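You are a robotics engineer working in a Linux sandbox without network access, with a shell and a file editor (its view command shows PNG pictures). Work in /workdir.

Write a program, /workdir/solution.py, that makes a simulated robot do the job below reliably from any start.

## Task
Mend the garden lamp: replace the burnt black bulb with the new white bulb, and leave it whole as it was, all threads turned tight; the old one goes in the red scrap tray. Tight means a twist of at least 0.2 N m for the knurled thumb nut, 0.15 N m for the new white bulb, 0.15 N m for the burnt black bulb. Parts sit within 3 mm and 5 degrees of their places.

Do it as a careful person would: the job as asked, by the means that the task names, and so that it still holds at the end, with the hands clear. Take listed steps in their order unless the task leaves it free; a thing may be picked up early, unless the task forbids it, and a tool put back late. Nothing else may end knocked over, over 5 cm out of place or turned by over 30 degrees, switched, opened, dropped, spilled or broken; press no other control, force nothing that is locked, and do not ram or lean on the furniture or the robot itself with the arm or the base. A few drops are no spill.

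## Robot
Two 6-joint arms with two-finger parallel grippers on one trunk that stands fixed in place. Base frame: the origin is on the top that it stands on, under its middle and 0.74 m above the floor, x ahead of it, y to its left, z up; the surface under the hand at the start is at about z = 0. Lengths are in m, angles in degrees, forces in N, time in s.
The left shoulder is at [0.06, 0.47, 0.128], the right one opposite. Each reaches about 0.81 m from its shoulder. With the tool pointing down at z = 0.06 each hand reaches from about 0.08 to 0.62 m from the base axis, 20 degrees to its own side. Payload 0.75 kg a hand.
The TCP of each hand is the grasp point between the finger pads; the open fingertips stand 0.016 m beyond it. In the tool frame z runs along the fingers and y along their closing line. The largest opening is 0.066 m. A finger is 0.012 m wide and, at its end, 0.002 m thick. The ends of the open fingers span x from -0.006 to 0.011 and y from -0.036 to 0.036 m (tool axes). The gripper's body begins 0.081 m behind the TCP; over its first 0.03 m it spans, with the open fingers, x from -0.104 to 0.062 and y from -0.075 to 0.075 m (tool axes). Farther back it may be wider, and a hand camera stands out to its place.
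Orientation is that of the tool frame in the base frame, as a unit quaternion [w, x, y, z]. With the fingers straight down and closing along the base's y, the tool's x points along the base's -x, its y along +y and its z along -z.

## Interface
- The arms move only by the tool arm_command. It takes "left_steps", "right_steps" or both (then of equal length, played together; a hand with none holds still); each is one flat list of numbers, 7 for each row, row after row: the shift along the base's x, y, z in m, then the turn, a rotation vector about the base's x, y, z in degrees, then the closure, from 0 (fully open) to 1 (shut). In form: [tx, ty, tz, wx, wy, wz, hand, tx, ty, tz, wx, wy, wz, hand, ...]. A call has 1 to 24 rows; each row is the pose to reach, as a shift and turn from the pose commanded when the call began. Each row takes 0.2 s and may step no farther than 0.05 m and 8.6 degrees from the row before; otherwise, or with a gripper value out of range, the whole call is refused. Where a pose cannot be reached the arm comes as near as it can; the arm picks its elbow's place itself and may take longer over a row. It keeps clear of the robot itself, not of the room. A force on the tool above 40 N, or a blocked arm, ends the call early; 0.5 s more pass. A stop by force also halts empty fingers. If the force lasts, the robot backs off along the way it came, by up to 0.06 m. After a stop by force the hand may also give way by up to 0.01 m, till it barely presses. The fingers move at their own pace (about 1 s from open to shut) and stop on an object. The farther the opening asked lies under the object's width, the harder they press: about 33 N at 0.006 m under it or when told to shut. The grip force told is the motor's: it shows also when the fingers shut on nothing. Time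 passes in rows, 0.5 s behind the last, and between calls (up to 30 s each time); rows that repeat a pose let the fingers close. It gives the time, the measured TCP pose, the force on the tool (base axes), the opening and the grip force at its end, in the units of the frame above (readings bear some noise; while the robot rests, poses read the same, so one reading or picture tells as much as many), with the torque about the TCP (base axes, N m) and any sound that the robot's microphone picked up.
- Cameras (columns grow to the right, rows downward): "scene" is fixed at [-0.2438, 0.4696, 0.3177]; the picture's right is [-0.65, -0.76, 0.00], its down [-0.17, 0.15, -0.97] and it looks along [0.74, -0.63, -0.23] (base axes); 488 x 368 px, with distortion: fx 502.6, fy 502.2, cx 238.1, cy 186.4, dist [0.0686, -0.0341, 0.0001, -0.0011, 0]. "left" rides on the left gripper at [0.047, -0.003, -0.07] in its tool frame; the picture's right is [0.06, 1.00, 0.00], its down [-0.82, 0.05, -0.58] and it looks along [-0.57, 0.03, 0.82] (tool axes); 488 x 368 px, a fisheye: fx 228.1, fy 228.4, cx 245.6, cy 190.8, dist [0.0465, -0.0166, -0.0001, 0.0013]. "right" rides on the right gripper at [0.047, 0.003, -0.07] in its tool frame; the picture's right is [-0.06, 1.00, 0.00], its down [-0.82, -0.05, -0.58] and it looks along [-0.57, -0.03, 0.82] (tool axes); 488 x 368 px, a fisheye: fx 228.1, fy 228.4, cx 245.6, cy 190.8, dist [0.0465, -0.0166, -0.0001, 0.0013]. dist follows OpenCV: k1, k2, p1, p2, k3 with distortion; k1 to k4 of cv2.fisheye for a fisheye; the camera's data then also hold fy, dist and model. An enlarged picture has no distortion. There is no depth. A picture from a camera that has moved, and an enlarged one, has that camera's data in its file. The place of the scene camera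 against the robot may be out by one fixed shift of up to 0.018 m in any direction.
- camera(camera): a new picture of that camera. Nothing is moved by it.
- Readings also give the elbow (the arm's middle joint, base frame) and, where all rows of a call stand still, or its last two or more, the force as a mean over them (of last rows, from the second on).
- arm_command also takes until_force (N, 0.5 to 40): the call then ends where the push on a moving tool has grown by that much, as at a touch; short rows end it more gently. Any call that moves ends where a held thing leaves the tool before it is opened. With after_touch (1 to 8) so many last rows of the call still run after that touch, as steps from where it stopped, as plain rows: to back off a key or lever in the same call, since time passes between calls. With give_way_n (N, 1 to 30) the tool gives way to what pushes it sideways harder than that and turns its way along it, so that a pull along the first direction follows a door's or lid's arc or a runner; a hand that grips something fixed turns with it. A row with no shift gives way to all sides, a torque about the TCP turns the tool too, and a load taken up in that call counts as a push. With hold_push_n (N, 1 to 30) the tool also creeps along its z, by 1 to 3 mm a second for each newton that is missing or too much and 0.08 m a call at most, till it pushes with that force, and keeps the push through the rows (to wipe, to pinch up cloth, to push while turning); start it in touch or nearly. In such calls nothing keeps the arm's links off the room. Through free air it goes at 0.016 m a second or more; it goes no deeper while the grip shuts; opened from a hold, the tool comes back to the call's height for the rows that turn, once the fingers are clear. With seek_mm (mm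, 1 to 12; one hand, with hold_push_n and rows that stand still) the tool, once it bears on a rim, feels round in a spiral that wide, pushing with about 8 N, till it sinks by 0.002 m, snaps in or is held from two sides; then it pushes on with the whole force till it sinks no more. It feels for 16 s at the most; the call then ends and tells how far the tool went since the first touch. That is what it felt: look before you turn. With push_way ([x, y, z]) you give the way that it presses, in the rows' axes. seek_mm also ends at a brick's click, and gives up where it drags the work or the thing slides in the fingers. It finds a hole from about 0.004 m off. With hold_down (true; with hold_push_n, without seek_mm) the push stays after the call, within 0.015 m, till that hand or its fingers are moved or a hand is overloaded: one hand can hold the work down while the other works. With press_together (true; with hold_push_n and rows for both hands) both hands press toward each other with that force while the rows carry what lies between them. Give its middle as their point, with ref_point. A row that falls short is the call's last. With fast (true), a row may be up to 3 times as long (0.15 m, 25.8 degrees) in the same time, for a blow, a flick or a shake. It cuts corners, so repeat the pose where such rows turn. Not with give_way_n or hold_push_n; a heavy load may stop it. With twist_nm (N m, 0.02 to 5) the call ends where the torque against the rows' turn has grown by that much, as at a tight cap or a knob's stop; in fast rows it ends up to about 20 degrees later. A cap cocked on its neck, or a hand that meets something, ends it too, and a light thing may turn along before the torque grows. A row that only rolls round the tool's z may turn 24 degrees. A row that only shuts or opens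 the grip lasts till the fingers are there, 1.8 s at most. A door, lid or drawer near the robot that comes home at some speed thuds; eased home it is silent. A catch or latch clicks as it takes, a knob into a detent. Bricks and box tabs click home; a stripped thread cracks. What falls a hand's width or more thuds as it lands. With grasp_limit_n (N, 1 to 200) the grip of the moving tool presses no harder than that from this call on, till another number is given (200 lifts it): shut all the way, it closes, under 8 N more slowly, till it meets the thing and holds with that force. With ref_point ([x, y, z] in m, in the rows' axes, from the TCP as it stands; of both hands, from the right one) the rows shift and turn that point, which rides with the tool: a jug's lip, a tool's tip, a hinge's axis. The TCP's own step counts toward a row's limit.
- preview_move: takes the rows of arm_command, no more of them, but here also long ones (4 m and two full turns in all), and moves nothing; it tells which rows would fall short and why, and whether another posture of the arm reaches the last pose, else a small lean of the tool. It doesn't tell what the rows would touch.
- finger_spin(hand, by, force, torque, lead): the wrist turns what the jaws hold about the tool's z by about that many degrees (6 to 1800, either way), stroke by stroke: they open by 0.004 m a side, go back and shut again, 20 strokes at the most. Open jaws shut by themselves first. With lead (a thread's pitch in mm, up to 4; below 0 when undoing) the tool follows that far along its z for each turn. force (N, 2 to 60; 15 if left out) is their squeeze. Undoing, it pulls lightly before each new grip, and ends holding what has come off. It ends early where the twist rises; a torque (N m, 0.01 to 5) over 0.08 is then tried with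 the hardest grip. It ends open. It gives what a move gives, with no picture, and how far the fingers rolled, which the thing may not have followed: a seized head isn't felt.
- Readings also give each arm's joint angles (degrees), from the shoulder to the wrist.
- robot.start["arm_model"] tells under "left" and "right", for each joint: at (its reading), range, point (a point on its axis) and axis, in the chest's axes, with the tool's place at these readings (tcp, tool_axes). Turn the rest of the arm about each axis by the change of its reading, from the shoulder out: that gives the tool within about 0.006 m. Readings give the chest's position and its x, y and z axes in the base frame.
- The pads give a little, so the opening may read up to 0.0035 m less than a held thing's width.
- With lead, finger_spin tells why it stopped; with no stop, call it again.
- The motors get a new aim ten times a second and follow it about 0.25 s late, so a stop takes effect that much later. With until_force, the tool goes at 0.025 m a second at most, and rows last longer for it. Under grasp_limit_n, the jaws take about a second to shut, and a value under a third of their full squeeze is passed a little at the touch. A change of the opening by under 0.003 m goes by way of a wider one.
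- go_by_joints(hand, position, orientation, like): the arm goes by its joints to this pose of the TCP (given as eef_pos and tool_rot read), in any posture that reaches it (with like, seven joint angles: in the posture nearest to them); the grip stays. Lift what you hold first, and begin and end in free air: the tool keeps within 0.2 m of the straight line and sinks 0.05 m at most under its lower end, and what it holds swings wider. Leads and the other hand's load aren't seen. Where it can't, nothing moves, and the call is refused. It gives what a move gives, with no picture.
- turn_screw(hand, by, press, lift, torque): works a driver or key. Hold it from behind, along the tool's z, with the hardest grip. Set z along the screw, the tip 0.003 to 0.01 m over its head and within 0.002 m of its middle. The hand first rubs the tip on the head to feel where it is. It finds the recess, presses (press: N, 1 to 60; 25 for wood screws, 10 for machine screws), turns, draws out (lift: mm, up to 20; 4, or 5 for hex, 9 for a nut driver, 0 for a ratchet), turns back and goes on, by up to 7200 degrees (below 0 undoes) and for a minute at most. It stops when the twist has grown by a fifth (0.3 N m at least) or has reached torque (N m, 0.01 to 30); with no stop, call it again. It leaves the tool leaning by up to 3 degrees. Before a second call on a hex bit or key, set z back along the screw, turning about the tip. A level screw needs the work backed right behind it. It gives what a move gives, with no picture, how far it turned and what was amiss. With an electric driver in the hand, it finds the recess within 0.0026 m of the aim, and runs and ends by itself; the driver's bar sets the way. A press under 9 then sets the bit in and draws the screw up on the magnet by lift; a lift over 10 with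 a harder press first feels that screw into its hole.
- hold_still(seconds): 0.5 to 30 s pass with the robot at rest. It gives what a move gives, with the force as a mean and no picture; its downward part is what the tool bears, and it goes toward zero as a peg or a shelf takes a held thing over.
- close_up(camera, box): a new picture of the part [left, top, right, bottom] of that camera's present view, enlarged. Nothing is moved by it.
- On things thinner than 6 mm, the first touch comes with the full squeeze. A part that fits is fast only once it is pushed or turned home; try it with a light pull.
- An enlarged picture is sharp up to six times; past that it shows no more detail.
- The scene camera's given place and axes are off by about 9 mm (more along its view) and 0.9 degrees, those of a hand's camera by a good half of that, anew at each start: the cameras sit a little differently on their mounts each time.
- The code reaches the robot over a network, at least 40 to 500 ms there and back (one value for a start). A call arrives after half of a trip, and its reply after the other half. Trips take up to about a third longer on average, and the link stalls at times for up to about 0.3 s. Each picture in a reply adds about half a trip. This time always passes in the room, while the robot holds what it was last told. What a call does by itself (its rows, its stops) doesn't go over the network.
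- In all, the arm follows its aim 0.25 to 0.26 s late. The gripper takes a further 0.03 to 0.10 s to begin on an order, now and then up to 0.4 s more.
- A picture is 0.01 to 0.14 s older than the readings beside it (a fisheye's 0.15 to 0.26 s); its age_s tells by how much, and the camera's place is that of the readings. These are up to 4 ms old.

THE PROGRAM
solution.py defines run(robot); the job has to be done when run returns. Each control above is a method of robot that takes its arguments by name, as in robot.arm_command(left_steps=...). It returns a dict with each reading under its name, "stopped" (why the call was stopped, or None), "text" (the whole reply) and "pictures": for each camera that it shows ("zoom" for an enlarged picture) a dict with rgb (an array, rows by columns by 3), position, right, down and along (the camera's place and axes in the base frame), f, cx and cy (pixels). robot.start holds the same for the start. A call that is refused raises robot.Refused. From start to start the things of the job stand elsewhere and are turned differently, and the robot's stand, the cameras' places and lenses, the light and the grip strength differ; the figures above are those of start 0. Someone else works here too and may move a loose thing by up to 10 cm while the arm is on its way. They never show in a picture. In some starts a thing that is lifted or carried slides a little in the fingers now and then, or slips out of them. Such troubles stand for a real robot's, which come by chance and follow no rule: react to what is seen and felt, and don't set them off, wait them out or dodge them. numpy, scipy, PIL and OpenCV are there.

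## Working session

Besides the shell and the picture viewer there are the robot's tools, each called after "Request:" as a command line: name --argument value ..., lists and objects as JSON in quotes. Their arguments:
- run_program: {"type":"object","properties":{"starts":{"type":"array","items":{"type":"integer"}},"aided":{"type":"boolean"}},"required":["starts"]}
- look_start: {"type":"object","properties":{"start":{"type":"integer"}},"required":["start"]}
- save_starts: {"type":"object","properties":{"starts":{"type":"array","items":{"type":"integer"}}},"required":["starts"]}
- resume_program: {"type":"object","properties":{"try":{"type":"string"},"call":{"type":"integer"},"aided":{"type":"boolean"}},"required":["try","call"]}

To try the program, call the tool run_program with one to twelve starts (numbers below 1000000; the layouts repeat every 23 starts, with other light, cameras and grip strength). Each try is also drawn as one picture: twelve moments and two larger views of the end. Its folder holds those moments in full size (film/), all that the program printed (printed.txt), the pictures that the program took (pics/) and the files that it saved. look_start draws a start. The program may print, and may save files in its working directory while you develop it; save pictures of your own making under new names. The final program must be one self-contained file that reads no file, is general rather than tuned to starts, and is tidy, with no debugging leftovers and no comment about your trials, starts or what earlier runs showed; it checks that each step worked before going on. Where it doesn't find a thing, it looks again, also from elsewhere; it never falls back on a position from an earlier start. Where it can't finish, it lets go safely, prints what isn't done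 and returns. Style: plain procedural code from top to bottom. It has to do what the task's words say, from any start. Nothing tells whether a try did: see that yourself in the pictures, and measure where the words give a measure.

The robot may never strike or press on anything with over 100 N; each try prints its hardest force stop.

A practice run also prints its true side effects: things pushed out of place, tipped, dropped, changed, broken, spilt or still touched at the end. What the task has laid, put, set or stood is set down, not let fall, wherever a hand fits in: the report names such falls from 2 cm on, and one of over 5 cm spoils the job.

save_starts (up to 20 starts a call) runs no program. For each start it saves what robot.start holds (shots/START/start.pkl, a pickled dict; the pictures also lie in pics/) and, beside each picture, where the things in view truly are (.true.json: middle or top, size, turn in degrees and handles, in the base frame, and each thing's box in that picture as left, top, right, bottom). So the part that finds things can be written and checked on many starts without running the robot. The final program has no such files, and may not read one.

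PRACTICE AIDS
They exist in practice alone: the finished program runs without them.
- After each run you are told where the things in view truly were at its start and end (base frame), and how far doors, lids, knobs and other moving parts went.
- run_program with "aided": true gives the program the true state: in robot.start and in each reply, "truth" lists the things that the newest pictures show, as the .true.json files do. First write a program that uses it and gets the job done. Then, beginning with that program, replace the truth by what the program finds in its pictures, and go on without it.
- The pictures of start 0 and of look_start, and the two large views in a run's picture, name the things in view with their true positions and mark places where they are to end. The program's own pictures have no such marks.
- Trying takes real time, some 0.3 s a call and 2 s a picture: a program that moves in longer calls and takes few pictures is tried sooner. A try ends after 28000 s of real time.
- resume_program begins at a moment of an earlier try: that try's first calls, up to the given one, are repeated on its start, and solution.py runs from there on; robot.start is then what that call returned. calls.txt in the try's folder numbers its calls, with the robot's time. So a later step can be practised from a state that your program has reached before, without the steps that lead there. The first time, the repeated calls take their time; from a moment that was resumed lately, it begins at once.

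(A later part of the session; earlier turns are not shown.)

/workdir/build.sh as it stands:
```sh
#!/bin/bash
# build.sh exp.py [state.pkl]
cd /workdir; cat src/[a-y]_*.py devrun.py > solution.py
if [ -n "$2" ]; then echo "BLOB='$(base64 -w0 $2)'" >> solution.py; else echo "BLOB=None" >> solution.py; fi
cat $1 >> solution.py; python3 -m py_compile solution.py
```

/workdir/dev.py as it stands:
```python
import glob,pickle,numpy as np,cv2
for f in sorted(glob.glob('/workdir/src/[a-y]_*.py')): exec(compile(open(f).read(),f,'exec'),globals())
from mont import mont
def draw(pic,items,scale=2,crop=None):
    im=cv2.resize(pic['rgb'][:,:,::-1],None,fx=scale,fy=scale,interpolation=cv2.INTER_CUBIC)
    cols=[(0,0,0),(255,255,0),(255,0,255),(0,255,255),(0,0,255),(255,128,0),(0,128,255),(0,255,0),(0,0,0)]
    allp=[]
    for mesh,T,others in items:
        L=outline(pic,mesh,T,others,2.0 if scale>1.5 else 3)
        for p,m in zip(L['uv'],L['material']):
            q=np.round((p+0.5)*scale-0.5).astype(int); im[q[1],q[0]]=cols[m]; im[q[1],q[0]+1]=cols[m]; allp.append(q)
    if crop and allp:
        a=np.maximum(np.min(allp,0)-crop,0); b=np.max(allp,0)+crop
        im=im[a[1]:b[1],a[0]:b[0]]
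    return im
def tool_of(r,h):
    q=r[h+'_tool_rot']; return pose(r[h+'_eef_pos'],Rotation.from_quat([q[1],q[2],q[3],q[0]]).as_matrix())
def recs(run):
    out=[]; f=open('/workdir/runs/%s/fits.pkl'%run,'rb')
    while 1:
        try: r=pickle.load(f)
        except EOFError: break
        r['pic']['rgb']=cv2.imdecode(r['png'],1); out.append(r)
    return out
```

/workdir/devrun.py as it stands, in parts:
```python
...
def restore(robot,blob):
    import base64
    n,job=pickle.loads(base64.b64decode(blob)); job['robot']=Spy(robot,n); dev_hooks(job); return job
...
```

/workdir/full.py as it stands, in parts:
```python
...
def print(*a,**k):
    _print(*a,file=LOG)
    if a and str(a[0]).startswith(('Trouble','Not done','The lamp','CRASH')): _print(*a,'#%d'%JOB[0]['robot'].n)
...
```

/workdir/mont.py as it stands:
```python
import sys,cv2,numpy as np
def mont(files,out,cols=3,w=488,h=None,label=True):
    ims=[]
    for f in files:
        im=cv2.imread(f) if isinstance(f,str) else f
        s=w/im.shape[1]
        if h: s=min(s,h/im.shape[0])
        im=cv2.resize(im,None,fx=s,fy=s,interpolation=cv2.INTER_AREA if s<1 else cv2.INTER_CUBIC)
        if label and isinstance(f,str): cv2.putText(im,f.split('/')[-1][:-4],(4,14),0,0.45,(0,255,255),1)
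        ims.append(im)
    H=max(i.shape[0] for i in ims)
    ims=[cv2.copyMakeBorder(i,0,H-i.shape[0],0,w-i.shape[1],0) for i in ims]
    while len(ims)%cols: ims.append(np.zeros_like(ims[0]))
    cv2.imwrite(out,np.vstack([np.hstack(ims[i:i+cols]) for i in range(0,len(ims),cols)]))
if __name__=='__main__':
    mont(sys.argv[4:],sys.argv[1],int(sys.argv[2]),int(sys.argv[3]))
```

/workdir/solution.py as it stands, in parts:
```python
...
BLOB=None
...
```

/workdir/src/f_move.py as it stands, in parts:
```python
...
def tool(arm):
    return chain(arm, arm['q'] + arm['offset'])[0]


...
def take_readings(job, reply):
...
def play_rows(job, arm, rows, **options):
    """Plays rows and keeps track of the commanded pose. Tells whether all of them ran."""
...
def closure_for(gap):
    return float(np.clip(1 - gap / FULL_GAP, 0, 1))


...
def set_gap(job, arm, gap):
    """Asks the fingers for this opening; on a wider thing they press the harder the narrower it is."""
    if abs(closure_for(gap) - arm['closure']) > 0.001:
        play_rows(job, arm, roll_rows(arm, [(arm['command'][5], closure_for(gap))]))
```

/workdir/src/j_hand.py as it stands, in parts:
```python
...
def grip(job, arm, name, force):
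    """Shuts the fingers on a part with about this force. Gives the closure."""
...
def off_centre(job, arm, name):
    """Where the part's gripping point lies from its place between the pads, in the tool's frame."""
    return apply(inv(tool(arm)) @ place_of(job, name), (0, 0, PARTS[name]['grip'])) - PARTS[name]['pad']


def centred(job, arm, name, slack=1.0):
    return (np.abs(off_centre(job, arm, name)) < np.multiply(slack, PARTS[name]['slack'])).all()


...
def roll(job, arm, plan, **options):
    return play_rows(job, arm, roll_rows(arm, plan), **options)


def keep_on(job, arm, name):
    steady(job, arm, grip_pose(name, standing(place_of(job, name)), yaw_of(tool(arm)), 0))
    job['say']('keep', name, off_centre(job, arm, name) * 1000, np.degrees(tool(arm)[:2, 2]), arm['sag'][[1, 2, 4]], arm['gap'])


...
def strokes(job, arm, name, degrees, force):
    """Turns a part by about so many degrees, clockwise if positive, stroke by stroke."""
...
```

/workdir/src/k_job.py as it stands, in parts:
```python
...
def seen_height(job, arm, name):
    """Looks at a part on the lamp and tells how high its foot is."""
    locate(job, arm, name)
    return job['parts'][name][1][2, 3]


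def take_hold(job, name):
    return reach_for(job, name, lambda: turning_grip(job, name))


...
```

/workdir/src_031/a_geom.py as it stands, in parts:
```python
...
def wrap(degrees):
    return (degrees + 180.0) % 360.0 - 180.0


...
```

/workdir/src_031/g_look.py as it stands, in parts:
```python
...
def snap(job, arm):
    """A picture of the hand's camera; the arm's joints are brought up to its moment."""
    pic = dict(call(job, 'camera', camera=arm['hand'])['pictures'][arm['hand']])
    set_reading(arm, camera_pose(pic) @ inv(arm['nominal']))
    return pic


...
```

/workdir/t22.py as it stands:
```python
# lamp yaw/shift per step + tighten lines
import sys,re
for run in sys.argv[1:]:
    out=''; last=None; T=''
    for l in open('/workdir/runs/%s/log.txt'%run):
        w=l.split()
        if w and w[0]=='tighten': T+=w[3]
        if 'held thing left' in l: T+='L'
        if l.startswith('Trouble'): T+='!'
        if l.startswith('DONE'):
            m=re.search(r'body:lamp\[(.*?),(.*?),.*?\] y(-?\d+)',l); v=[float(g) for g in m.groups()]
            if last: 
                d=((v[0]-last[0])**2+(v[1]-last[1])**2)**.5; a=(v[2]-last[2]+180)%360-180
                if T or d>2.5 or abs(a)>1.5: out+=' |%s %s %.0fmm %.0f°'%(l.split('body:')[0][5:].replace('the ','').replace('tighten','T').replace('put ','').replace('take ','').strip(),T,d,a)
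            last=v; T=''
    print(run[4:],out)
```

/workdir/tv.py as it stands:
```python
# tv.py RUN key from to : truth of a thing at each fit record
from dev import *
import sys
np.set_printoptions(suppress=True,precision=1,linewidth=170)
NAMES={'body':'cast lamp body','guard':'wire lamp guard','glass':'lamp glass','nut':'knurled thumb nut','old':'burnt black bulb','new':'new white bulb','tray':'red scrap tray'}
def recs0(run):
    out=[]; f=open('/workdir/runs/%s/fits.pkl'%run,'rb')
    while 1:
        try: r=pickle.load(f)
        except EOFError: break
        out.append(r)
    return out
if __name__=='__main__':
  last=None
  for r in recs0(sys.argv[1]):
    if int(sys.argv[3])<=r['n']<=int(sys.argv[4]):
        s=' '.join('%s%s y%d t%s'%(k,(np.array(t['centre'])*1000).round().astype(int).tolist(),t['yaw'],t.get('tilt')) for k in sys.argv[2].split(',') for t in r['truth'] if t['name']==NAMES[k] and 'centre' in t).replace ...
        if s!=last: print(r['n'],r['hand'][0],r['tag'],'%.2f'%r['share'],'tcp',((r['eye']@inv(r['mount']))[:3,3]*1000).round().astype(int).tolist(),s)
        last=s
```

```bash
cd /workdir; python3 t22.py $(cd runs; ls -d 032_*); grep -v "fit #" runs/032_start23/log.txt | awk '/DONE tighten the new/{f=1} f{print} /Trouble/{if(f)exit}' | cut -c1-420 | tail -22;  grep -v "fit #" runs/032_start35/log.txt | awk '/DONE tighten the new/{f=1} f{print} /Trouble/{if(f)exit}' | cut -c1-420 | tail -12
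```

```text
start23  |nut a off  4mm 0° |new bulb in ! 1mm 0° |T new bulb 0012 0mm 0° |hands away !!!!! 1mm 0°
start29  |nut a off  3mm 0° |nut b off L!! 1mm 2° |new bulb in  4mm -2° |T new bulb 012 1mm -1° |T nut b 000000012 2mm 0° |T nut a 0001012 2mm 1°
start30  |nut b off  3mm 1° |old bulb in tray  5mm 43° |new bulb in  2mm -2° |T new bulb 0012 1mm -1° |T nut b 00000001012 2mm 0° |T nut a 00001012 2mm -1°
start32  |nut a off  4mm 1° |old bulb in tray  3mm 1° |T new bulb 0012 1mm 1° |T nut b 000000012 2mm 1° |T nut a 00012 1mm -1°
start33  |new bulb in  5mm -2° |T new bulb 0012 3mm -1° |T nut b 000000012 2mm -1° |T nut a 0001012 1mm 0°
start35  |new bulb in  3mm -2° |T new bulb 0012 1mm 0° |hands away !!!!! 0mm 0°
start36  |old bulb in tray  3mm 53° |new bulb in ! 2mm -1° |T new bulb 0012 1mm -2° |T nut b 000000001012 2mm 0° |T nut a 00012 3mm -3°
start38  |new bulb in  3mm -1° |T new bulb 012 2mm -2° |T nut b 000000012 1mm 0° |T nut a 001012 1mm -1°
start40  |old bulb in tray  11mm 70° |T new bulb 0012 3mm -2° |hands away !!!!! 0mm 0°
start41  |old bulb in tray  2mm -67° |T new bulb 0012 1mm 0° |T nut b 000000012 2mm -1° |T nut a 0012 0mm 0°
start42  |nut a off  3mm 3° |nut b off  1mm -2° |old bulb in tray  3mm 1° |new bulb in  6mm -8° |T new bulb 0012 4mm -3° |nut a on  5mm 1° |T nut b 000000012 2mm -1° |T nut a 0012 3mm 1°
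start8  |new bulb in  4mm -1° |T new bulb 0012 1mm 0° |T nut b 00000012 1mm 0° |T nut a 0000000000012 0mm 0°
DONE tighten the new bulb body:lamp[364.2,-104.5,0.2] y57 guard:table[520.8,-411.5,0.2] y67 glass:table[139.8,-129.5,1.6] y53 nut a:table[221.3,-51.8,1.1] y-59 nut b:table[240.8,-170.6,0.2] y118 tray:table[318.2,-318.1,-0.7] y89 new bulb:lamp[364.2,-104.5,21.2] y57 | body[370,-111,24] y-122 t0 guard[523,-412,49] y-113 t0 glass[139,-135,43] y-126 t0 nut[221,-57,8] y143 t0 nut[241,-175,8] y-140 t0 old[322,-317,23] y161
== saved s08 call 463 t 851.8 real 1312
      lower [1.1, 0.2, -10.3, 0.4, -0.2, -0.4]
      lower [-0.0, 0.4, -3.9, 0.4, -0.2, -0.3]
      lower [-0.5, 0.6, 0.2, 0.5, -0.1, -0.3]
      lower [-1.0, 1.4, -52.3, 0.5, -0.0, -0.2]
      lower [-0.6, 0.1, -31.2, 0.2, 0.0, 0.1]
      lower [0.4, 0.4, -18.5, 0.5, -0.0, 0.0]
      lower [0.6, 0.6, -11.7, 0.2, 0.0, 0.0]
      lower [0.0, -0.9, -7.1, 0.1, 0.0, 0.1]
      lower [-0.3, -0.5, -1.3, 0.2, 0.1, 0.3]
      lower [-0.1, 0.4, 0.6, 0.3, 0.1, 0.2]
   put_on glass False [ 0.8 -0.1 95.1] [ 0.2  0.3 -0.1] #485 t882
      lower [-0.1, -1.8, -41.9, -1.3, 0.3, 110.4]
Trouble while trying to put the glass on: the right hand is not over its goal
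      lower [-0.7, 0.3, -6.3, 0.4, 0.2, -0.3]
      lower [-0.4, 0.1, -0.6, 0.3, 0.1, -0.4]
      lower [-0.4, 0.4, -53.1, 0.3, 0.1, -0.3]
      lower [0.8, 2.0, -31.6, 0.7, 0.0, -0.4]
      lower [0.3, 0.7, -19.5, 0.8, -0.1, 0.1]
      lower [-0.7, -1.3, -12.5, 0.2, 0.2, 0.0]
      lower [-0.3, -0.2, -7.4, 0.1, 0.1, 0.1]
      lower [-0.4, 0.5, -1.8, 0.1, 0.2, 0.1]
      lower [-1.0, 0.0, -0.2, 0.1, 0.2, 0.1]
   put_on glass False [ -1.8   0.5 102.3] [0.1 0.  0.1] #459 t840
      lower [115.2, -1.5, -78.2, -0.5, -0.3, -66.5]
Trouble while trying to put the glass on: the right hand is not over its goal
```

```bash
cd /workdir && grep "fit #\|put_on" runs/032_start23/log.txt | awk '$2>"#475"' | sed -n 1,14p | cut -c1-100 | tr '\n' ';'; echo; grep "fit #\|put_on" runs/032_start35/log.txt | awk '$2>"#450"' | sed -n 1,12p| cut -c1-100 | tr '\n' ';'; cat crop.py; ls runs/032_start23 | head -30 | tr '\n' ' '
```

```text
    fit #5 search body 0.89 409;    fit #5 lamp 0.89 408;    fit #8 lamp 0.88 502;    fit #60 lamp 0.86 481;    fit #65 lamp 0.81 561;    fit #69 lamp 0.77 557;    fit #75 lamp 0.78 387;    fit #75 nut a 0.88 109;   put_on new bulb True [ 1.6  0.3 41.3] [-0.3  0.  -0.3] #380 t722;   put_on new bulb True [ 1.7 -0.6 18.1] [-0.5 -0.9 -0.1] #386 t730;   put_on new bulb True [-0.6 -0.5 18.9] [-0.  -0.3 -0. ] #393 t738;   put_on new bulb True [-1.  -1.9 14.2] [ 0.1 -0.4  0.4] #398 t743;   put_on new bulb True [-0.9 -4.1  0.7] [ 0.3 -1.   0.7] #404 t750;    fit #478 glass 0.98 243;
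    fit #5 lamp 0.83 470;    fit #8 lamp 0.84 559;    fit #54 lamp 0.89 491;    fit #58 lamp 0.77 605;    fit #63 lamp 0.72 533;    fit #69 lamp 0.72 379;    fit #69 nut a 0.89 117;    fit #88 lamp 0.73 390;    fit #88 nut a 0.89 112;   put_on new bulb True [-3.5 -1.2 39.2] [ 0.2  0.2 -0.2] #356 t685;   put_on new bulb True [ 0.1 -1.7 17.5] [ 0.2  0.4 -0.2] #363 t693;   put_on new bulb True [-0.8  0.4 17.4] [-0.2 -0.2 -0.1] #373 t706;# crop.py RUN out scale n1:tag n2:tag ... crops round the fitted outline, raw and overlaid
from tv import *
run=sys.argv[1]; sc=float(sys.argv[2]); want=[w.split(':') for w in sys.argv[3:]]; R=recs0(run); ims=[]
for n,tag in want:
    r=[r for r in R if r['n']==int(n) and r['tag'].startswith(tag)][-1]; r['pic']['rgb']=cv2.imdecode(r['png'],1)
    name=r['tag']; shape=PARTS[name]['shape'] if name in PARTS else joined(*[moved(r['parts'][k][1],PARTS[k]['shape']) for k in r['seated']])
    c=project(r['pic'],apply(r['T'],shape['points'].mean(0))); im=draw(r['pic'],[(shape,r['T'],[])],sc); raw=draw(r['pic'],[],sc)
    h=180; x,y=np.clip((c*sc).astype(int),h,[im.shape[1]-h,im.shape[0]-h]); a=np.vstack([raw[y-h:y+h,x-h:x+h],im[y-h:y+h,x-h:x+h]]).copy()
    cv2.putText(a,'%s %.2f'%(n,r['share']),(5,25),0,0.8,(255,255,255),2); ims.append(a)
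cv2.imwrite('/workdir/m.png',np.hstack(ims))
calls.txt film film.png fits.pkl log.txt moves.pkl o0000_searchbody.jpg o0005_lamp.jpg o0005_searchbody.jpg o0008_lamp.jpg o0011_lamp.jpg o0015_lamp.jpg o0018_lamp.jpg o0021_searchnewbulb.jpg o0021_searchtray.jpg o0034_lamp.jpg o0037_lamp.jpg o0040_lamp.jpg o0043_lamp.jpg o0060_lamp.jpg o0065_lamp.jpg o0069_lamp.jpg o0075_lamp.jpg o0075_nuta.jpg o0101_lamp.jpg o0101_nuta.jpg o0123_lamp.jpg o0123_nuta.jpg o0126_follows.jpg o0128_follows.jpg 
```

```bash
cd /workdir && grep -B4 -A3 "put_on glass" runs/032_start23/log.txt | grep -v lower | head -8;  grep -B4 -A3 "put_on glass" runs/032_start35/log.txt | grep -v lower| head -8; python3 mont.py m.png 2 640 runs/032_start23/o0485_lamp.jpg runs/032_start35/o0459_lamp.jpg; echo; for r in runs/032_* runs/031_*; do echo -n "$r: "; grep -B2 "put_on glass" $r/log.txt | grep "lamp" | awk '{printf "%s/%s ",$4,$5}' | cut -c1-80; echo; done | grep -v '^$'
```

```text
    fit #478 glass 0.98 243
    fit #482 glass 0.98 245
    fit #485 lamp 0.96 79
    fit #485 glass 0.95 228
   put_on glass False [ 0.8 -0.1 95.1] [ 0.2  0.3 -0.1] #485 t882
    fit #488 search body 0.46 52
    fit #490 search body 0.98 115
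    fit #494 search body 1.00 130
    fit #453 glass 0.98 255
    fit #456 glass 0.98 254
    fit #459 lamp 0.99 75
    fit #459 glass 0.85 258
   put_on glass False [ -1.8   0.5 102.3] [0.1 0.  0.1] #459 t840
    fit #462 search body 0.38 74
    fit #465 search body 0.46 119
    fit #465 search body 0.99 123

runs/032_start23: 0.96/79 0.99/78 0.99/79 1.00/76 0.97/79 
runs/032_start29: 1.00/127 1.00/135 1.00/183 1.00/182 
runs/032_start30: 1.00/116 1.00/122 0.99/150 0.99/153 
runs/032_start32: 1.00/97 1.00/94 1.00/123 1.00/122 
runs/032_start33: 1.00/121 1.00/129 1.00/181 1.00/193 
runs/032_start35: 0.99/75 0.99/73 1.00/71 0.99/74 0.99/72 
runs/032_start36: 1.00/144 1.00/162 1.00/202 1.00/200 1.00/209 
runs/032_start38: 1.00/125 0.99/137 1.00/191 0.99/186 
runs/032_start40: 1.00/132 1.00/145 1.00/203 1.00/204 1.00/198 
runs/032_start41: 0.99/117 1.00/130 0.99/148 1.00/152 0.99/156 
runs/032_start42: 0.99/134 1.00/136 1.00/181 0.99/179 0.99/182 
runs/032_start8: 1.00/91 1.00/90 0.99/119 1.00/119 
runs/031_start1: 1.00/95 1.00/105 1.00/137 1.00/137 
runs/031_start11: 1.00/127 0.98/136 0.99/177 1.00/174 
runs/031_start14: 1.00/117 1.00/116 1.00/137 1.00/143 
runs/031_start16: 1.00/122 1.00/135 1.00/177 1.00/173 
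runs/031_start2: 1.00/95 0.99/101 0.99/134 1.00/132 1.00/132 
runs/031_start20: 1.00/122 1.00/136 1.00/195 1.00/203 
runs/031_start21: 1.00/93 1.00/97 1.00/128 1.00/127 
runs/031_start22: 1.00/151 1.00/165 1.00/166 1.00/216 0.99/233 
runs/031_start3: 1.00/124 1.00/134 1.00/181 1.00/192 
runs/031_start4: 1.00/130 1.00/143 1.00/195 1.00/195 
runs/031_start5: 1.00/144 1.00/163 1.00/215 0.99/216 0.99/226 
runs/031_start8: 
```

View /workdir/m.png

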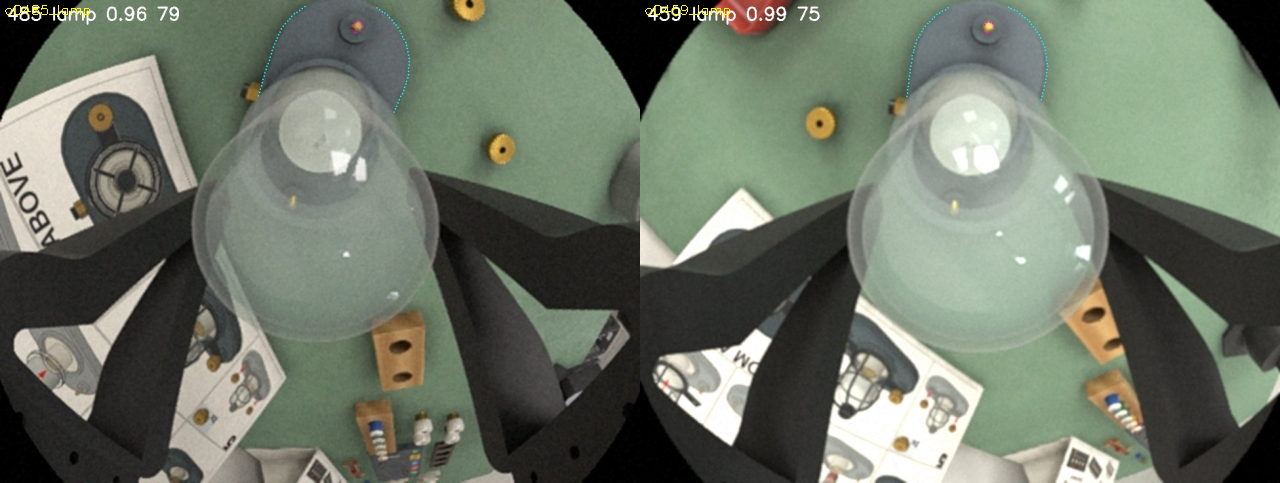

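```bash
cd /workdir && for s in 30 36 40 41 33; do echo "== $s"; grep -v "lower\|fit #" runs/032_start$s/log.txt | awk '/DONE take the glass/{f=1;next} /DONE put the old/{exit} f{print}' | grep -v saved | sed -e 's/keep old bulb/k/; s/unscrew old bulb/U/' | awk '{ if($1=="k"){match($0,/\[[^]]*\]/); printf "%s%s ", substr($0,RSTART,RLENGTH), $(NF-1)} else print "\n" substr($0,1,110)}' | tr -s ' ' | grep -v '^$'; done; cat tv.py
```

```text
== 30
[-1.9 -0.2 -2.4]#279 [-0.7 -1.9 -1. ]#283 
 U 0.0084 [ 1. -0.6 -1.2] 0.049 #285 t535
[ 1. -0.6 -1.2]#285 [-1. -0.8 -1.3]#289 [-1. 0.1 -0.7]#291 [-0.8 -1. -0.9]#293 
 U 0.0032 [-0.8 -0.6 -1. ] 0.0497 #295 t557
[-0.8 -0.6 -1. ]#295 [-0.3 -1.2 -1.1]#299 [-0.4 -0.7 -0.8]#301 [ 0. 1.5 -1.6]#302 
 U 0.0 [ -0. -0.6 110.8] 0.0492 #307 t582
[-2.3 -0.6 -3.7]#322 [-0.5 -0.3 0.3]#326 [-0.6 -0.6 0.4]#327 
 risen 0.0002 0.0067 #334 t621
 risen 0.0003 0.0255 #336 t624
 set_down old bulb -0.0054 #351 t650
 black 14.5 #355 t658
== 36
[ 1. -0.1 -3.1]#276 [-1.4 0.1 -4.1]#280 
 U 0.0086 [-2.1 -0.3 -3.1] 0.0495 #282 t522
[-1.8 0.3 -2.9]#283 [-0.5 -0.3 -1. ]#287 [-0.1 0. -1. ]#289 [-0.4 -0.4 -0.6]#291 
 U 0.0034 [ 0. -0.1 -0.6] 0.0499 #293 t545
[ 0. -0.1 -0.6]#293 [-0.9 -0.3 -0.6]#297 [ 0.4 -0.6 -0.2]#299 [ 0.8 0.9 -1.8]#300 
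 U 0.0 [ 1. -0.2 114. ] 0.0499 #305 t569
[ 0.6 -0.6 -2.3]#321 [-0.7 0.7 -2.2]#325 [-0.3 0.5 -1.2]#327 
 risen -0.0002 0.0063 #334 t609
 risen 0.0002 0.0272 #336 t612
 set_down old bulb -0.0085 #351 t636
 black 14.0 #355 t643
== 40
[-0.9 1.5 -0.9]#270 [-0.3 -1.7 2.6]#274 
 U 0.008 [1.6 0. 2.5] 0.0496 #276 t519
[1.6 0. 2.5]#276 [ 0.2 -0.3 1.3]#281 [-1.2 -0.5 1.8]#283 [-0.5 -0.9 1.8]#284 
 U 0.0032 [ 0.3 -0. 2. ] 0.05 #286 t542
[ 0.3 -0. 2. ]#286 [-0.4 -0.5 1.7]#292 [-1. -0. 2.4]#293 [ 0.3 -1. 2.5]#294 
 U -0.0002 [-0.4 -0.4 2.5] 0.05 #296 t564
[-0.1 -0.2 2.4]#297 [ 1.1 -0.8 3.3]#302 [-0.2 0.1 2.9]#304 
 risen 0.0002 0.0003 #319 t597
[-0.8 0.6 -0.7]#327 [ 0.2 2.8 -0.7]#330 
 U 0.0 [ 1.1 -3.2 108.9] 0.0492 #335 t616
[-2.2 1.3 0.7]#351 [ 0.1 -0.7 2.1]#356 [0.5 0.8 2. ]#358 
 risen -0.0002 0.0107 #366 t658
 risen -0.0001 0.0263 #368 t660
 set_down old bulb -0.0094 #384 t687
 black 15.25 #388 t695
== 41
[ 0.2 -0.3 -2.1]#279 [-0.6 -0. -1.7]#282 
 U 0.0081 [-0.8 -0.8 -1.6] 0.0497 #284 t520
[-0.8 -0.8 -1.6]#284 [-0.8 -0.5 -0.3]#287 [-0.5 -0.3 -0. ]#289 [-0.5 0.3 0.3]#291 
 U 0.0032 [-1. -0.3 0.1] 0.0497 #293 t540
[-0.9 0.9 0. ]#294 [-0.5 -0.8 0.5]#299 [-0.3 -0.6 0.7]#301 [-0.6 -0.5 0.8]#302 
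 U -0.0001 [-1. -0.8 1. ] 0.0496 #304 t563
[-1. -0.8 1. ]#304 [-1.2 0.7 -0.9]#307 [-0.9 0.7 -1.4]#308 
 risen 0.0006 0.002 #336 t611
[-1.6 0.1 -0.8]#346 [ 0.1 -1.1 1.3]#351 
 U -0.0001 [-0.4 0. 1.2] 0.0497 #353 t631
[-1.7 -0. 1.2]#354 [-0.3 -2.1 3.8]#359 [-2.1 -0.3 2.8]#361 
 risen 0.0006 0.0052 #375 t660
 risen 0.0005 0.0283 #377 t663
 set_down old bulb 0.0022 #391 t686
 black 14.25 #395 t693
== 33
[-2.9 0. -2.1]#284 [-2.1 2. 0. ]#289 
 U 0.0081 [-1.8 0.8 0.2] 0.05 #291 t485
[-1.8 0.8 0.2]#291 [-1.1 1.1 0.2]#296 [-0.9 1.2 0.7]#298 [-1.4 1.7 1.4]#300 
 U 0.0033 [-2.6 0.9 1.4] 0.05 #302 t507
[-2.6 0.9 1.4]#302 [-0.8 0.6 1.8]#306 [-1.6 1.7 1.4]#308 [-0.9 1.4 2.1]#309 
 U -0.0 [-2.4 0.9 2.1] 0.05 #311 t527
[-2.4 0.9 2.1]#311 [-0.8 0.9 2.4]#316 [-0. 0.7 2.4]#317 
 risen 0.0002 0.0087 #330 t552
 risen 0.0015 0.0262 #332 t555
 set_down old bulb -0.0078 #349 t579
 black 15.5 #353 t586
# tv.py RUN key from to : truth of a thing at each fit record
from dev import *
import sys
np.set_printoptions(suppress=True,precision=1,linewidth=170)
NAMES={'body':'cast lamp body','guard':'wire lamp guard','glass':'lamp glass','nut':'knurled thumb nut','old':'burnt black bulb','new':'new white bulb','tray':'red scrap tray'}
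def recs0(run):
    out=[]; f=open('/workdir/runs/%s/fits.pkl'%run,'rb')
    while 1:
        try: r=pickle.load(f)
        except EOFError: break
        out.append(r)
    return out
if __name__=='__main__':
  last=None
  for r in recs0(sys.argv[1]):
    if int(sys.argv[3])<=r['n']<=int(sys.argv[4]):
        s=' '.join('%s%s y%d t%s'%(k,(np.array(t['centre'])*1000).round().astype(int).tolist(),t['yaw'],t.get('tilt')) for k in sys.argv[2].split(',') for t in r['truth'] if t['name']==NAMES[k] and 'centre' in t).replace(', ',',')
        if s!=last: print(r['n'],r['hand'][0],r['tag'],'%.2f'%r['share'],'tcp',((r['eye']@inv(r['mount']))[:3,3]*1000).round().astype(int).tolist(),s)
        last=s
```

```bash
cd /workdir && cat > t25.py <<'EOF'
from tv import *
for run in sys.argv[1:]:
    out=[];last=None
    for r in recs0(run):
        if 'old bulb' not in r['parts'] or 'glass' not in r['parts'] or r['parts']['glass'][0]!='table' : continue
        T={t['name']:t for t in r['truth'] if 'centre' in t}
        if NAMES['old'] not in T or NAMES['glass'] is None or NAMES['body'] not in T: continue
        b,o=T[NAMES['body']],T[NAMES['old']]
        if o['centre'][2]>0.075: break
        s='(L%d z%.0f y%d%s)'%(b['yaw'],o['centre'][2]*1000,wrap(o['yaw']-b['yaw']),' t%d'%o['tilt'] if o.get('tilt') else '')
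        if s!=last: out.append(s)
        last=s
    print(run[4:],' '.join(out))
EOF
python3 t25.py $(cd runs; ls -d 032_* 031_*)
```

```text
start1 (L-113 z59 y0) (L-113 z60 y89) (L-113 z65 y-158) (L-113 z68 y-75) (L-77 z68 y54) (L-77 z68 y142) (L-77 z68 y9) (L-77 z75 y9 t1)
start11 (L-55 z59 y0) (L-55 z60 y88) (L-54 z64 y162) (L-54 z68 y-87) (L-54 z68 y170) (L-54 z70 y170 t2) (L-54 z68 y170) (L-54 z68 y-98) (L-54 z68 y-176) (L-54 z74 y-176)
start14 (L-62 z59 y0) (L-62 z60 y89) (L-62 z65 y-160) (L-62 z68 y-45) (L-62 z68 y-162) (L-62 z75 y-161 t2)
start16 (L-164 z59 y0) (L-164 z60 y87) (L-164 z65 y-168) (L-164 z67 y24) (L-164 z68 y79)
start2 (L-84 z59 y0) (L-84 z60 y89) (L-84 z65 y-163) (L-84 z68 y-60) (L-84 z68 y168) (L-84 z75 y168 t1)
start20 (L-61 z59 y0) (L-61 z60 y88) (L-61 z65 y-160) (L-61 z68 y-56) (L-61 z68 y171) (L-61 z75 y171 t1)
start21 (L-109 z59 y0) (L-108 z60 y89) (L-108 z65 y177) (L-108 z68 y-76) (L-108 z68 y144)
start22 (L-4 z59 y0) (L-4 z60 y89) (L-4 z65 y-161) (L-4 z68 y-47) (L-4 z68 y-152) (L-4 z74 y-153)
start3 (L-162 z59 y0) (L-162 z60 y88) (L-162 z65 y-164) (L-162 z68 y-61) (L-162 z68 y-158) (L-162 z74 y-158)
start4 (L-70 z59 y0) (L-70 z60 y87) (L-70 z65 y-167) (L-70 z68 y-53) (L-70 z68 y174) (L-70 z75 y174 t1)
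start5 (L-82 z59 y0) (L-81 z60 y89) (L-81 z65 y-158) (L-81 z68 y-42) (L-81 z68 y-163) (L-81 z74 y-163)
start8 (L-121 z59 y0) (L-121 z60 y88) (L-121 z65 y-163) (L-121 z68 y-54) (L-121 z68 y-149) (L-121 z73 y-149)
start23 (L-122 z59 y0) (L-122 z60 y87) (L-122 z65 y-168) (L-122 z68 y-77) (L-122 z68 y-148) (L-122 z73 y-148)
start29 (L-86 z59 y0) (L-86 z60 y88) (L-86 z65 y177) (L-86 z68 y-74) (L-86 z68 y-170) (L-86 z75 y-169)
start30 (L-93 z59 y0) (L-93 z60 y88) (L-93 z65 y-172) (L-51 z68 y175) (L-51 z68 y40) (L-51 z75 y40)
start32 (L-113 z59 y0) (L-112 z60 y87) (L-112 z65 y-168) (L-112 z68 y-62) (L-112 z68 y10)
start33 (L-93 z59 y0) (L-93 z60 y88) (L-93 z65 y-170) (L-93 z68 y-62) (L-93 z68 y164)
start35 (L-137 z59 y0) (L-137 z60 y89) (L-137 z65 y-166) (L-137 z68 y-59) (L-137 z68 y101)
start36 (L-71 z59 y0) (L-71 z60 y89) (L-71 z65 y-169) (L-17 z68 y-178) (L-17 z68 y50) (L-17 z75 y51 t1)
start38 (L-70 z59 y0) (L-70 z60 y89) (L-70 z65 y-154) (L-70 z68 y-47) (L-70 z68 y150) (L-70 z74 y150 t1)
start40 (L-86 z59 y0) (L-85 z60 y85) (L-85 z65 y-170) (L-85 z68 y-64) (L-73 z68 y-49) (L-16 z68 y-59) (L-16 z68 y-60) (L-16 z68 y167)
start41 (L-111 z59 y0) (L-111 z60 y89) (L-111 z65 y-163) (L-110 z68 y-50) (L2 z68 y11) (L2 z70 y11) (L2 z68 y11) (L2 z68 y100) (L2 z68 y-38) (L2 z73 y-39 t1)
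start42 (L-153 z59 y0) (L-152 z60 y86) (L-152 z65 y-170) (L-152 z68 y-65) (L-152 z68 y-137)
start8 (L-121 z59 y0) (L-121 z60 y88) (L-121 z65 y-163) (L-121 z68 y-76) (L-121 z68 y-155) (L-121 z74 y-155)
```

```bash
cd /workdir && grep "saved s05" runs/032_start36/log.txt; cat > exp6.py <<'EOF'

def run(robot):
    job=restore(robot,BLOB); take_readings(job,robot.start); name='old bulb'; rb=job['robot']; job['say']=lambda *a:None
    arm=take_hold(job,name); job['seated']=[n for n in job['seated'] if n!=name]
    def T():
        snap(job,arm); t={t['name']:t for t in rb.truth if 'centre' in t}; b,o=t[NAMES['body']],t[NAMES['old']]
        return '<L%d z%.0f y%d>'%(b['yaw'],o['centre'][2]*1000,wrap(o['yaw']-b['yaw']))
    def R(): return '%.2f/%.0f/%.1f'%(arm['torque'][2],rb.last[arm['hand']+'_force'][2],(tool(arm)[2,3]-z0)*1000)
    def shift(dz): play_rows(job,arm,[[0,0,dz/2,0,0,0,arm['closure']],[0,0,dz,0,0,0,arm['closure']]])
    strokes(job,arm,name,-90,16); seen_height(job,arm,name); strokes(job,arm,name,-470,15); seen_height(job,arm,name); strokes(job,arm,name,-310,15); print(T(),rb.n)
    lo,hi=arm['window']
    for bias in (-0.010,0,-0.005,0.005,-0.010,0.0,-0.015,0.005):
        seen_height(job,arm,name); keep_on(job,arm,name); roll(job,arm,[(hi,arm['closure'])]); grip(job,arm,name,15); z0=tool(arm)[2,3]
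        s='bias %d %s off%.1f: '%(bias*1000,T(),off_centre(job,arm,name)[2]*1000); shift(bias); s+=R()+' | '; stuck=False
        for k in range(1,9):
            roll(job,arm,[(hi-11*k,arm['closure'])]); s+=R()+' '
            if abs(arm['torque'][2])>0.3: stuck=True; break
        s+=T(); up=0
        if stuck:
            s+=' STUCK up: '
            for k in range(8):
                shift(0.004); up+=0.004; s+=R()+' '
                if abs(arm['torque'][2])<0.12 : break
            s+=T()
        shift(-bias-up-0.003); a=arm['command'][5]; roll(job,arm,[(a+50,arm['closure'])]); s+=' back '+R()+T(); set_gap(job,arm,0.05)
        print(s)
EOF
./build.sh exp6.py runs/032_start36/state_s05.pkl
```

```text
== saved s05 call 259 t 492.3 real 858
```

Request:
resume_program --try "032_start36" --call 259 --aided true

```text
start 36: the program ran to its end; ended at 731 s after 207 calls; force stops 0; side effects: none; picture: runs/033_start36/film.png
truly, at the start (base frame, m): cast lamp body middle [0.355, -0.116, 0.024], turned -71.0 degrees; lamp glass middle [0.349, -0.119, 0.064], turned -71.0 degrees; wire lamp guard middle [0.349, -0.119, 0.078], turned -71.0 degrees; new white bulb middle [0.202, -0.046, 0.038], turned 9.0 degrees; knurled thumb nut middle [0.327, -0.057, 0.04], turned -71.0 degrees; knurled thumb nut middle [0.371, -0.182, 0.04], turned -71.0 degrees; burnt black bulb middle [0.349, -0.119, 0.059], turned -71.0 degrees; red scrap tray top [0.32, -0.32, 0.004], turned -90.0 degrees; bulb block middle [0.33, 0.195, 0.014], turned -90.0 degrees; red scrap tray middle [0.32, -0.32, 0.015], turned -90.0 degrees; leaflet middle [0.576, -0.182, 0.133], turned -96.0 degrees; blue cartridge fuse middle [0.38, 0.372, 0.03], turned -90.0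 degrees; green cartridge fuse middle [0.38, 0.413, 0.03], turned -90.0 degrees
truly, at the end (base frame, m): cast lamp body middle [0.354, -0.118, 0.024], turned -72.0 degrees; lamp glass middle [0.122, -0.262, 0.043], turned -84.0 degrees; wire lamp guard middle [0.412, -0.515, 0.049], turned -67.0 degrees; new white bulb middle [0.202, -0.046, 0.038], turned 9.0 degrees; knurled thumb nut middle [0.185, -0.125, 0.008], turned -151.0 degrees; knurled thumb nut middle [0.203, -0.189, 0.008], turned -108.0 degrees; burnt black bulb middle [0.348, -0.121, 0.068], turned -129.0 degrees; red scrap tray top [0.32, -0.32, 0.004], turned -90.0 degrees; porcelain screw cap middle [0.293, 0.443, 0.019], turned -90.0 degrees; porcelain screw cap middle [0.225, 0.477, 0.019], turned -90.0 degrees; porcelain screw cap middle [0.293, 0.511, 0.019], turned -90.0 degrees; grey cartridge fuse middle [0.38, 0.454, 0.03], turned -90.0 degrees; green cartridge fuse middle [0.38, 0.413, 0.03], turned -90.0 degrees; red scrap tray middle [0.32, -0.32, 0.015], turned -90.0 degrees; yellow cartridge fuse middle [0.38, 0.495, 0.03], turned -90.0 degrees; blue cartridge fuse middle [0.38, 0.372, 0.03], turned -90.0 degrees

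bias -5 <L-71 z68 y-158> off1.1: -0.03/12/-0.1 | -0.05/8/0.0 -0.05/9/0.1 -0.04/10/0.5 -0.07/8/0.5 -0.05/8/0.6 -0.06/7/0.8 -0.06/8/0.8 -0.04/8/0.8 <L-71 z69 y-70> back 0.07/1/-0.4<L-71 z68 y-119>
    fit #361 lamp 0.93 225
    fit #361 old bulb 0.97 116
bias 5 <L-71 z68 y-119> off1.8: 0.08/-10/0.0 | -0.01/-8/-0.2 -0.05/-5/-0.1 -0.04/-3/0.0 -0.02/-2/0.7 -0.02/-2/0.8 -0.04/-2/1.0 -0.03/-1/1.1 0.01/-2/1.2 <L-71 z69 y-32> back -0.04/8/0.8<L-71 z69 y-81>
    fit #381 lamp 0.94 233
    fit #381 old bulb 0.95 103
   #389 arm_command: stopped in row 1 (right hand): the held thing left the tool; the commanded pose is now the measured one STOP stopped in row 1 (right hand): the held 
   #394 arm_command: stopped in row 1 (right hand): the held thing left the tool; the commanded pose is now the measured one STOP stopped in row 1 (right hand): the held 
   #395 go_by_joints: stopped (right hand): the held thing left the tool; the commanded pose is now the measured one STOP stopped (right hand): the held thing lef
   #399 arm_command: stopped in row 2 (right hand): the held thing left the tool; the commanded pose is now the measured one STOP stopped in row 2 (right hand): the held 
bias -10 <L-71 z68 y-79> off0.8: -0.02/12/-2.5 | -0.26/5/-4.2 0.01/0/-4.9 -0.19/3/-5.0 -0.04/-2/-5.6 -0.10/-0/-5.5 0.03/-3/-5.3 -0.13/-0/-5.3 -0.13/2/-5.5 <L-70 z68 y-78> back 0.01/2/-5.7<L-70 z68 y-131>
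    fit #404 lamp 0.93 231
    fit #404 old bulb 0.91 117
bias 0 <L-70 z68 y-131> off1.9: -0.03/0/-0.0 | -0.05/-1/0.1 -0.04/0/0.2 -0.06/-0/0.3 -0.08/0/0.4 0.01/-0/0.5 -0.04/0/0.6 -0.03/-0/0.7 -0.05/-0/0.8 <L-70 z69 y-43> back 0.05/1/0.1<L-70 z68 y-92>
    fit #425 lamp 0.92 226
    fit #425 old bulb 0.95 111
   #431 arm_command: stopped in row 2 (right hand): the held thing left the tool; the commanded pose is now the measured one STOP stopped in row 2 (right hand): the held 
   #432 go_by_joints: stopped (right hand): the held thing left the tool; the commanded pose is now the measured one STOP stopped (right hand): the held thing lef
bias -15 <L-70 z68 y-91> off2.2: 0.01/-1/-11.5 | -0.04/-1/-11.4 -0.04/-1/-11.3 0.01/0/-11.2 -0.01/-1/-11.2 -0.01/-0/-11.1 -0.07/0/-11.4 -0.02/-0/-11.4 -0.05/1/-11.5 <L-70 z68 y-60> back 0.00/-0/-8.2<L-70 z68 y-99>
    fit #446 lamp 0.93 227
    fit #446 old bulb 0.88 123
bias 5 <L-70 z68 y-99> off1.0: -0.05/-6/0.1 | -0.03/-3/0.2 -0.09/-4/0.3 -0.06/-4/0.5 0.04/0/1.6 0.01/-2/2.0 0.02/-2/2.1 0.01/-1/2.2 0.01/-1/2.4 <L-72 z70 y-9> back 0.09/-2/-0.8<L-72 z68 y-57>
```

```bash
cd /workdir && grep -v "fit #\|lower" runs/033_start36/printed.txt | head -8 | cut -c1-330
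```

```text
<L-71 z68 y130> 299
bias -10 <L-71 z68 y130> off-0.3: -0.08/12/-0.4 | -0.13/12/-0.5 -0.07/12/-0.5 -0.11/11/-0.5 -0.09/12/-0.6 -0.02/8/-0.7 -0.07/7/-0.7 -0.06/6/-0.7 -0.08/7/-0.9 <L-71 z68 y-142> back 0.00/-1/0.8<L-71 z70 y169>
bias 0 <L-71 z68 y169> off1.2: 0.04/2/-0.0 | 0.00/-0/-0.1 -0.01/-1/-0.0 -0.02/0/0.1 0.01/1/0.3 -0.02/-0/0.3 0.01/-0/0.4 -0.04/-0/0.5 0.01/0/0.4 <L-71 z69 y-109> back 0.05/4/-0.8<L-71 z68 y-158>
bias -5 <L-71 z68 y-158> off1.1: -0.03/12/-0.1 | -0.05/8/0.0 -0.05/9/0.1 -0.04/10/0.5 -0.07/8/0.5 -0.05/8/0.6 -0.06/7/0.8 -0.06/8/0.8 -0.04/8/0.8 <L-71 z69 y-70> back 0.07/1/-0.4<L-71 z68 y-119>
bias 5 <L-71 z68 y-119> off1.8: 0.08/-10/0.0 | -0.01/-8/-0.2 -0.05/-5/-0.1 -0.04/-3/0.0 -0.02/-2/0.7 -0.02/-2/0.8 -0.04/-2/1.0 -0.03/-1/1.1 0.01/-2/1.2 <L-71 z69 y-32> back -0.04/8/0.8<L-71 z69 y-81>
   #389 arm_command: stopped in row 1 (right hand): the held thing left the tool; the commanded pose is now the measured one STOP stopped in row 1 (right hand): the held 
   #394 arm_command: stopped in row 1 (right hand): the held thing left the tool; the commanded pose is now the measured one STOP stopped in row 1 (right hand): the held 
   #395 go_by_joints: stopped (right hand): the held thing left the tool; the commanded pose is now the measured one STOP stopped (right hand): the held thing lef
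```

```bash
cd /workdir && grep -v "lower" runs/032_start29/log.txt | awk '/DONE take the nut a/{f=1;next} /DONE take the nut b/{exit} f{print}' | grep -v "keep" | tail -24 | cut -c1-200; python3 tv.py 032_start29 nut,body 150 200 | cut -c1-150; grep -h "risen" runs/032_*/log.txt runs/031_*/log.txt | awk '{printf "%.1f/%.1f ",$2*1000,$3*1000} END{print ""}' | fold -w 200
```

```text
    fit #122 lamp 0.92 439
    fit #126 lamp 0.93 555
    fit #131 lamp 0.93 480
    fit #137 lamp 0.92 318
    fit #137 nut b 0.89 94
   unscrew nut b 0.0048 [ 0.6 -0.2 -2.1] 0.033 #137 t246
    fit #154 lamp 0.94 339
    fit #154 nut b 0.92 95
   unscrew nut b 0.0004 [ 0.6 -0.7 -0.3] 0.0326 #154 t304
    fit #167 lamp 0.91 434
    fit #167 nut b 0.95 93
    fit #170 follows 0.93 290
   risen 0.0 0.0047 #170 t342
    fit #172 follows 0.90 321
   risen -0.0 0.0132 #172 t344
    fit #172 nut b 0.81 86
   #174 arm_command: stopped in row 2 (right hand): the held thing left the tool; the commanded pose is now the measured one STOP stopped in row 2 (right hand): the held 
Trouble while trying to take the nut b off: the right arm was stopped on its way
== saved t175 call 175 t 348.4 real 652
BACK body:lamp[308.4,-130.0,-0.1] y-86 guard:lamp[308.4,-130.0,28.9] y-86 glass:lamp[308.4,-130.0,20.9] y-86 nut a:table[170.2,-220.7,-0.0] y-83 nut b:right[304.7,-66.0,78.6] y-85 old bulb:lamp[308.4,
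Trouble while trying to take the nut b off: the nut b has left the hand
== saved t180 call 180 t 360.1 real 666
BACK body:lamp[308.4,-130.0,-0.1] y-86 guard:lamp[308.4,-130.0,28.9] y-86 glass:lamp[308.4,-130.0,20.9] y-86 nut a:table[170.2,-220.7,-0.0] y-83 nut b:table[208.1,-39.0,0.0] y132 old bulb:lamp[308.4,-
    fit #184 search nut b 0.74 27
154 r lamp 0.94 tcp [307, -66, 58] nut[308,-65,45] y111 t0 nut[172,-223,8] y-179 t0 body[317,-130,24] y-88 t0
167 r lamp 0.91 tcp [305, -66, 59] nut[306,-66,46] y150 t0 nut[172,-223,8] y-179 t0 body[316,-130,24] y-86 t0
170 r follows 0.93 tcp [304, -67, 64] nut[305,-67,51] y150 t1 nut[172,-223,8] y-179 t0 body[316,-130,24] y-86 t0
172 r follows 0.90 tcp [305, -66, 73] nut[306,-66,60] y150 t0 nut[172,-223,8] y-179 t0 body[316,-130,24] y-86 t0
184 r search nut b 0.74 tcp [209, -38, 200] nut[366,-38,8] y-141 t0 nut[172,-223,8] y-179 t0 body[316,-130,24] y-86 t0
-0.2/5.9 -0.1/13.4 0.3/8.2 0.4/13.7 0.2/4.6 -0.1/27.0 0.4/6.5 0.7/13.8 0.0/4.7 -0.0/13.2 0.4/6.8 0.1/25.3 -0.0/8.7 0.2/15.6 0.1/4.3 -0.2/12.7 0.2/6.7 0.3/25.5 1.1/5.6 0.4/12.6 0.1/6.8 0.1/12.4 1.3/7.7
 0.8/24.7 0.1/7.5 0.1/13.9 0.1/6.2 0.2/13.0 0.2/8.7 1.5/26.2 0.5/4.5 -0.0/13.3 0.3/8.8 0.2/11.9 0.4/7.5 -0.1/23.1 -0.1/8.7 -0.1/13.6 0.1/8.7 -0.1/11.6 -0.2/6.3 0.2/27.2 0.1/8.2 -0.1/13.2 -0.0/6.0 0.1/
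13.5 -0.3/5.3 0.1/26.8 0.2/8.6 -0.2/11.0 0.2/6.4 0.3/13.3 0.2/0.3 -0.2/10.7 -0.1/26.3 0.2/8.0 0.2/14.1 0.0/5.2 0.0/14.6 0.6/2.0 0.6/5.2 0.5/28.3 0.4/5.1 0.0/19.4 0.4/6.4 0.6/16.9 0.9/8.5 0.9/25.0 0.1/
7.2 0.9/12.3 -0.0/8.2 -0.0/12.7 0.2/5.9 0.0/25.9 0.4/7.4 0.0/11.9 -0.0/7.1 0.1/14.8 -0.1/0.1 0.3/6.6 0.6/24.4 1.4/9.0 1.1/14.2 0.2/5.1 0.1/13.7 0.2/2.0 1.0/6.1 0.5/24.8 -0.0/9.8 0.2/14.1 -0.3/3.9 -0.2
/14.0 0.1/7.0 0.4/24.6 0.3/6.3 0.1/10.8 0.0/5.5 -0.1/14.9 -0.3/7.9 0.4/25.4 -0.1/8.5 -0.0/13.7 0.3/5.2 0.2/13.8 0.4/7.4 0.5/27.2 0.0/10.1 -0.2/11.9 -0.0/5.7 -0.1/14.9 -0.6/6.5 0.2/25.9 0.7/7.5 2.0/15.
2 0.4/8.0 0.5/12.5 0.2/7.5 0.3/25.5 0.1/5.9 0.3/16.3 0.0/5.5 0.1/13.1 1.6/5.5 1.8/26.8 0.3/6.0 0.5/13.6 0.5/8.9 0.3/12.7 -0.2/5.5 0.6/26.7 -0.1/6.7 0.0/14.1 0.3/5.2 0.3/15.6 -0.0/7.0 0.5/25.2 0.3/5.0 
0.2/13.3 0.3/6.5 0.1/13.3 0.4/5.4 0.1/24.0 2.7/2.8 0.0/6.8 -0.1/13.2 0.2/7.5 0.4/14.0 0.9/5.1 0.2/25.2 
```

```bash
cd /workdir && cat > exp6.py <<'EOF'

def run(robot):
    job=restore(robot,BLOB); take_readings(job,robot.start); name='old bulb'; rb=job['robot']; job['say']=lambda *a:None; job['verbose']=0
    import builtins
    out=open('log.txt','w',buffering=1); P=builtins.print
    globals()['print']=lambda *a,**k: P(*a,file=out)
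    arm=take_hold(job,name); job['seated']=[n for n in job['seated'] if n!=name]
    def T():
        snap(job,arm); t={t['name']:t for t in rb.truth if 'centre' in t}; b,o=t[NAMES['body']],t[NAMES['old']]
        return '<L%d z%.0f y%d>'%(b['yaw'],o['centre'][2]*1000,wrap(o['yaw']-b['yaw']))
    def R(): return '%.2f/%.0f/%.1f'%(arm['torque'][2],rb.last[arm['hand']+'_force'][2],(tool(arm)[2,3]-z0)*1000)
    def shift(dz): play_rows(job,arm,[[0,0,dz,0,0,0,arm['closure']]])
    strokes(job,arm,name,-90,16); seen_height(job,arm,name); strokes(job,arm,name,-470,15); seen_height(job,arm,name); strokes(job,arm,name,-270,15)
    loose=closure_for(0.0495)
    for trial in range(22):
        bias=(-0.006,0.006,-0.003)[trial%3]
        seen_height(job,arm,name)
        if not centred(job,arm,name,1.6): arm=take_hold(job,name)
        lo,hi=arm['window']; s='b%d %s'%(bias*1000,T())
        for k in range(3):
            keep_on(job,arm,name); roll(job,arm,[(hi,loose)]); shut=grip(job,arm,name,15); z0=tool(arm)[2,3]; s+=' o%.1f'%(off_centre(job,arm,name)[2]*1000)
            shift(bias); ok=roll(job,arm,[(lo,shut)]*2,twist_nm=0.25); s+=' '+R()
            if not ok:
                s+=' STOP(%s) at %.0f '%(arm['stop'][25:60],hi-arm['q'][5])+T()
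                for j in range(5):
                    shift(0.004); s+=' '+R()
                    if tool(arm)[2,3]-z0>0.004: break
                s+=T(); shift(-0.004*(j+1)); set_gap(job,arm,0.0495); break
            shift(-bias); set_gap(job,arm,0.0495)
        s+=T(); strokes(job,arm,name,90,15); P(s)
EOF
./build.sh exp6.py runs/032_start36/state_s05.pkl
```

```text
(no output)
```

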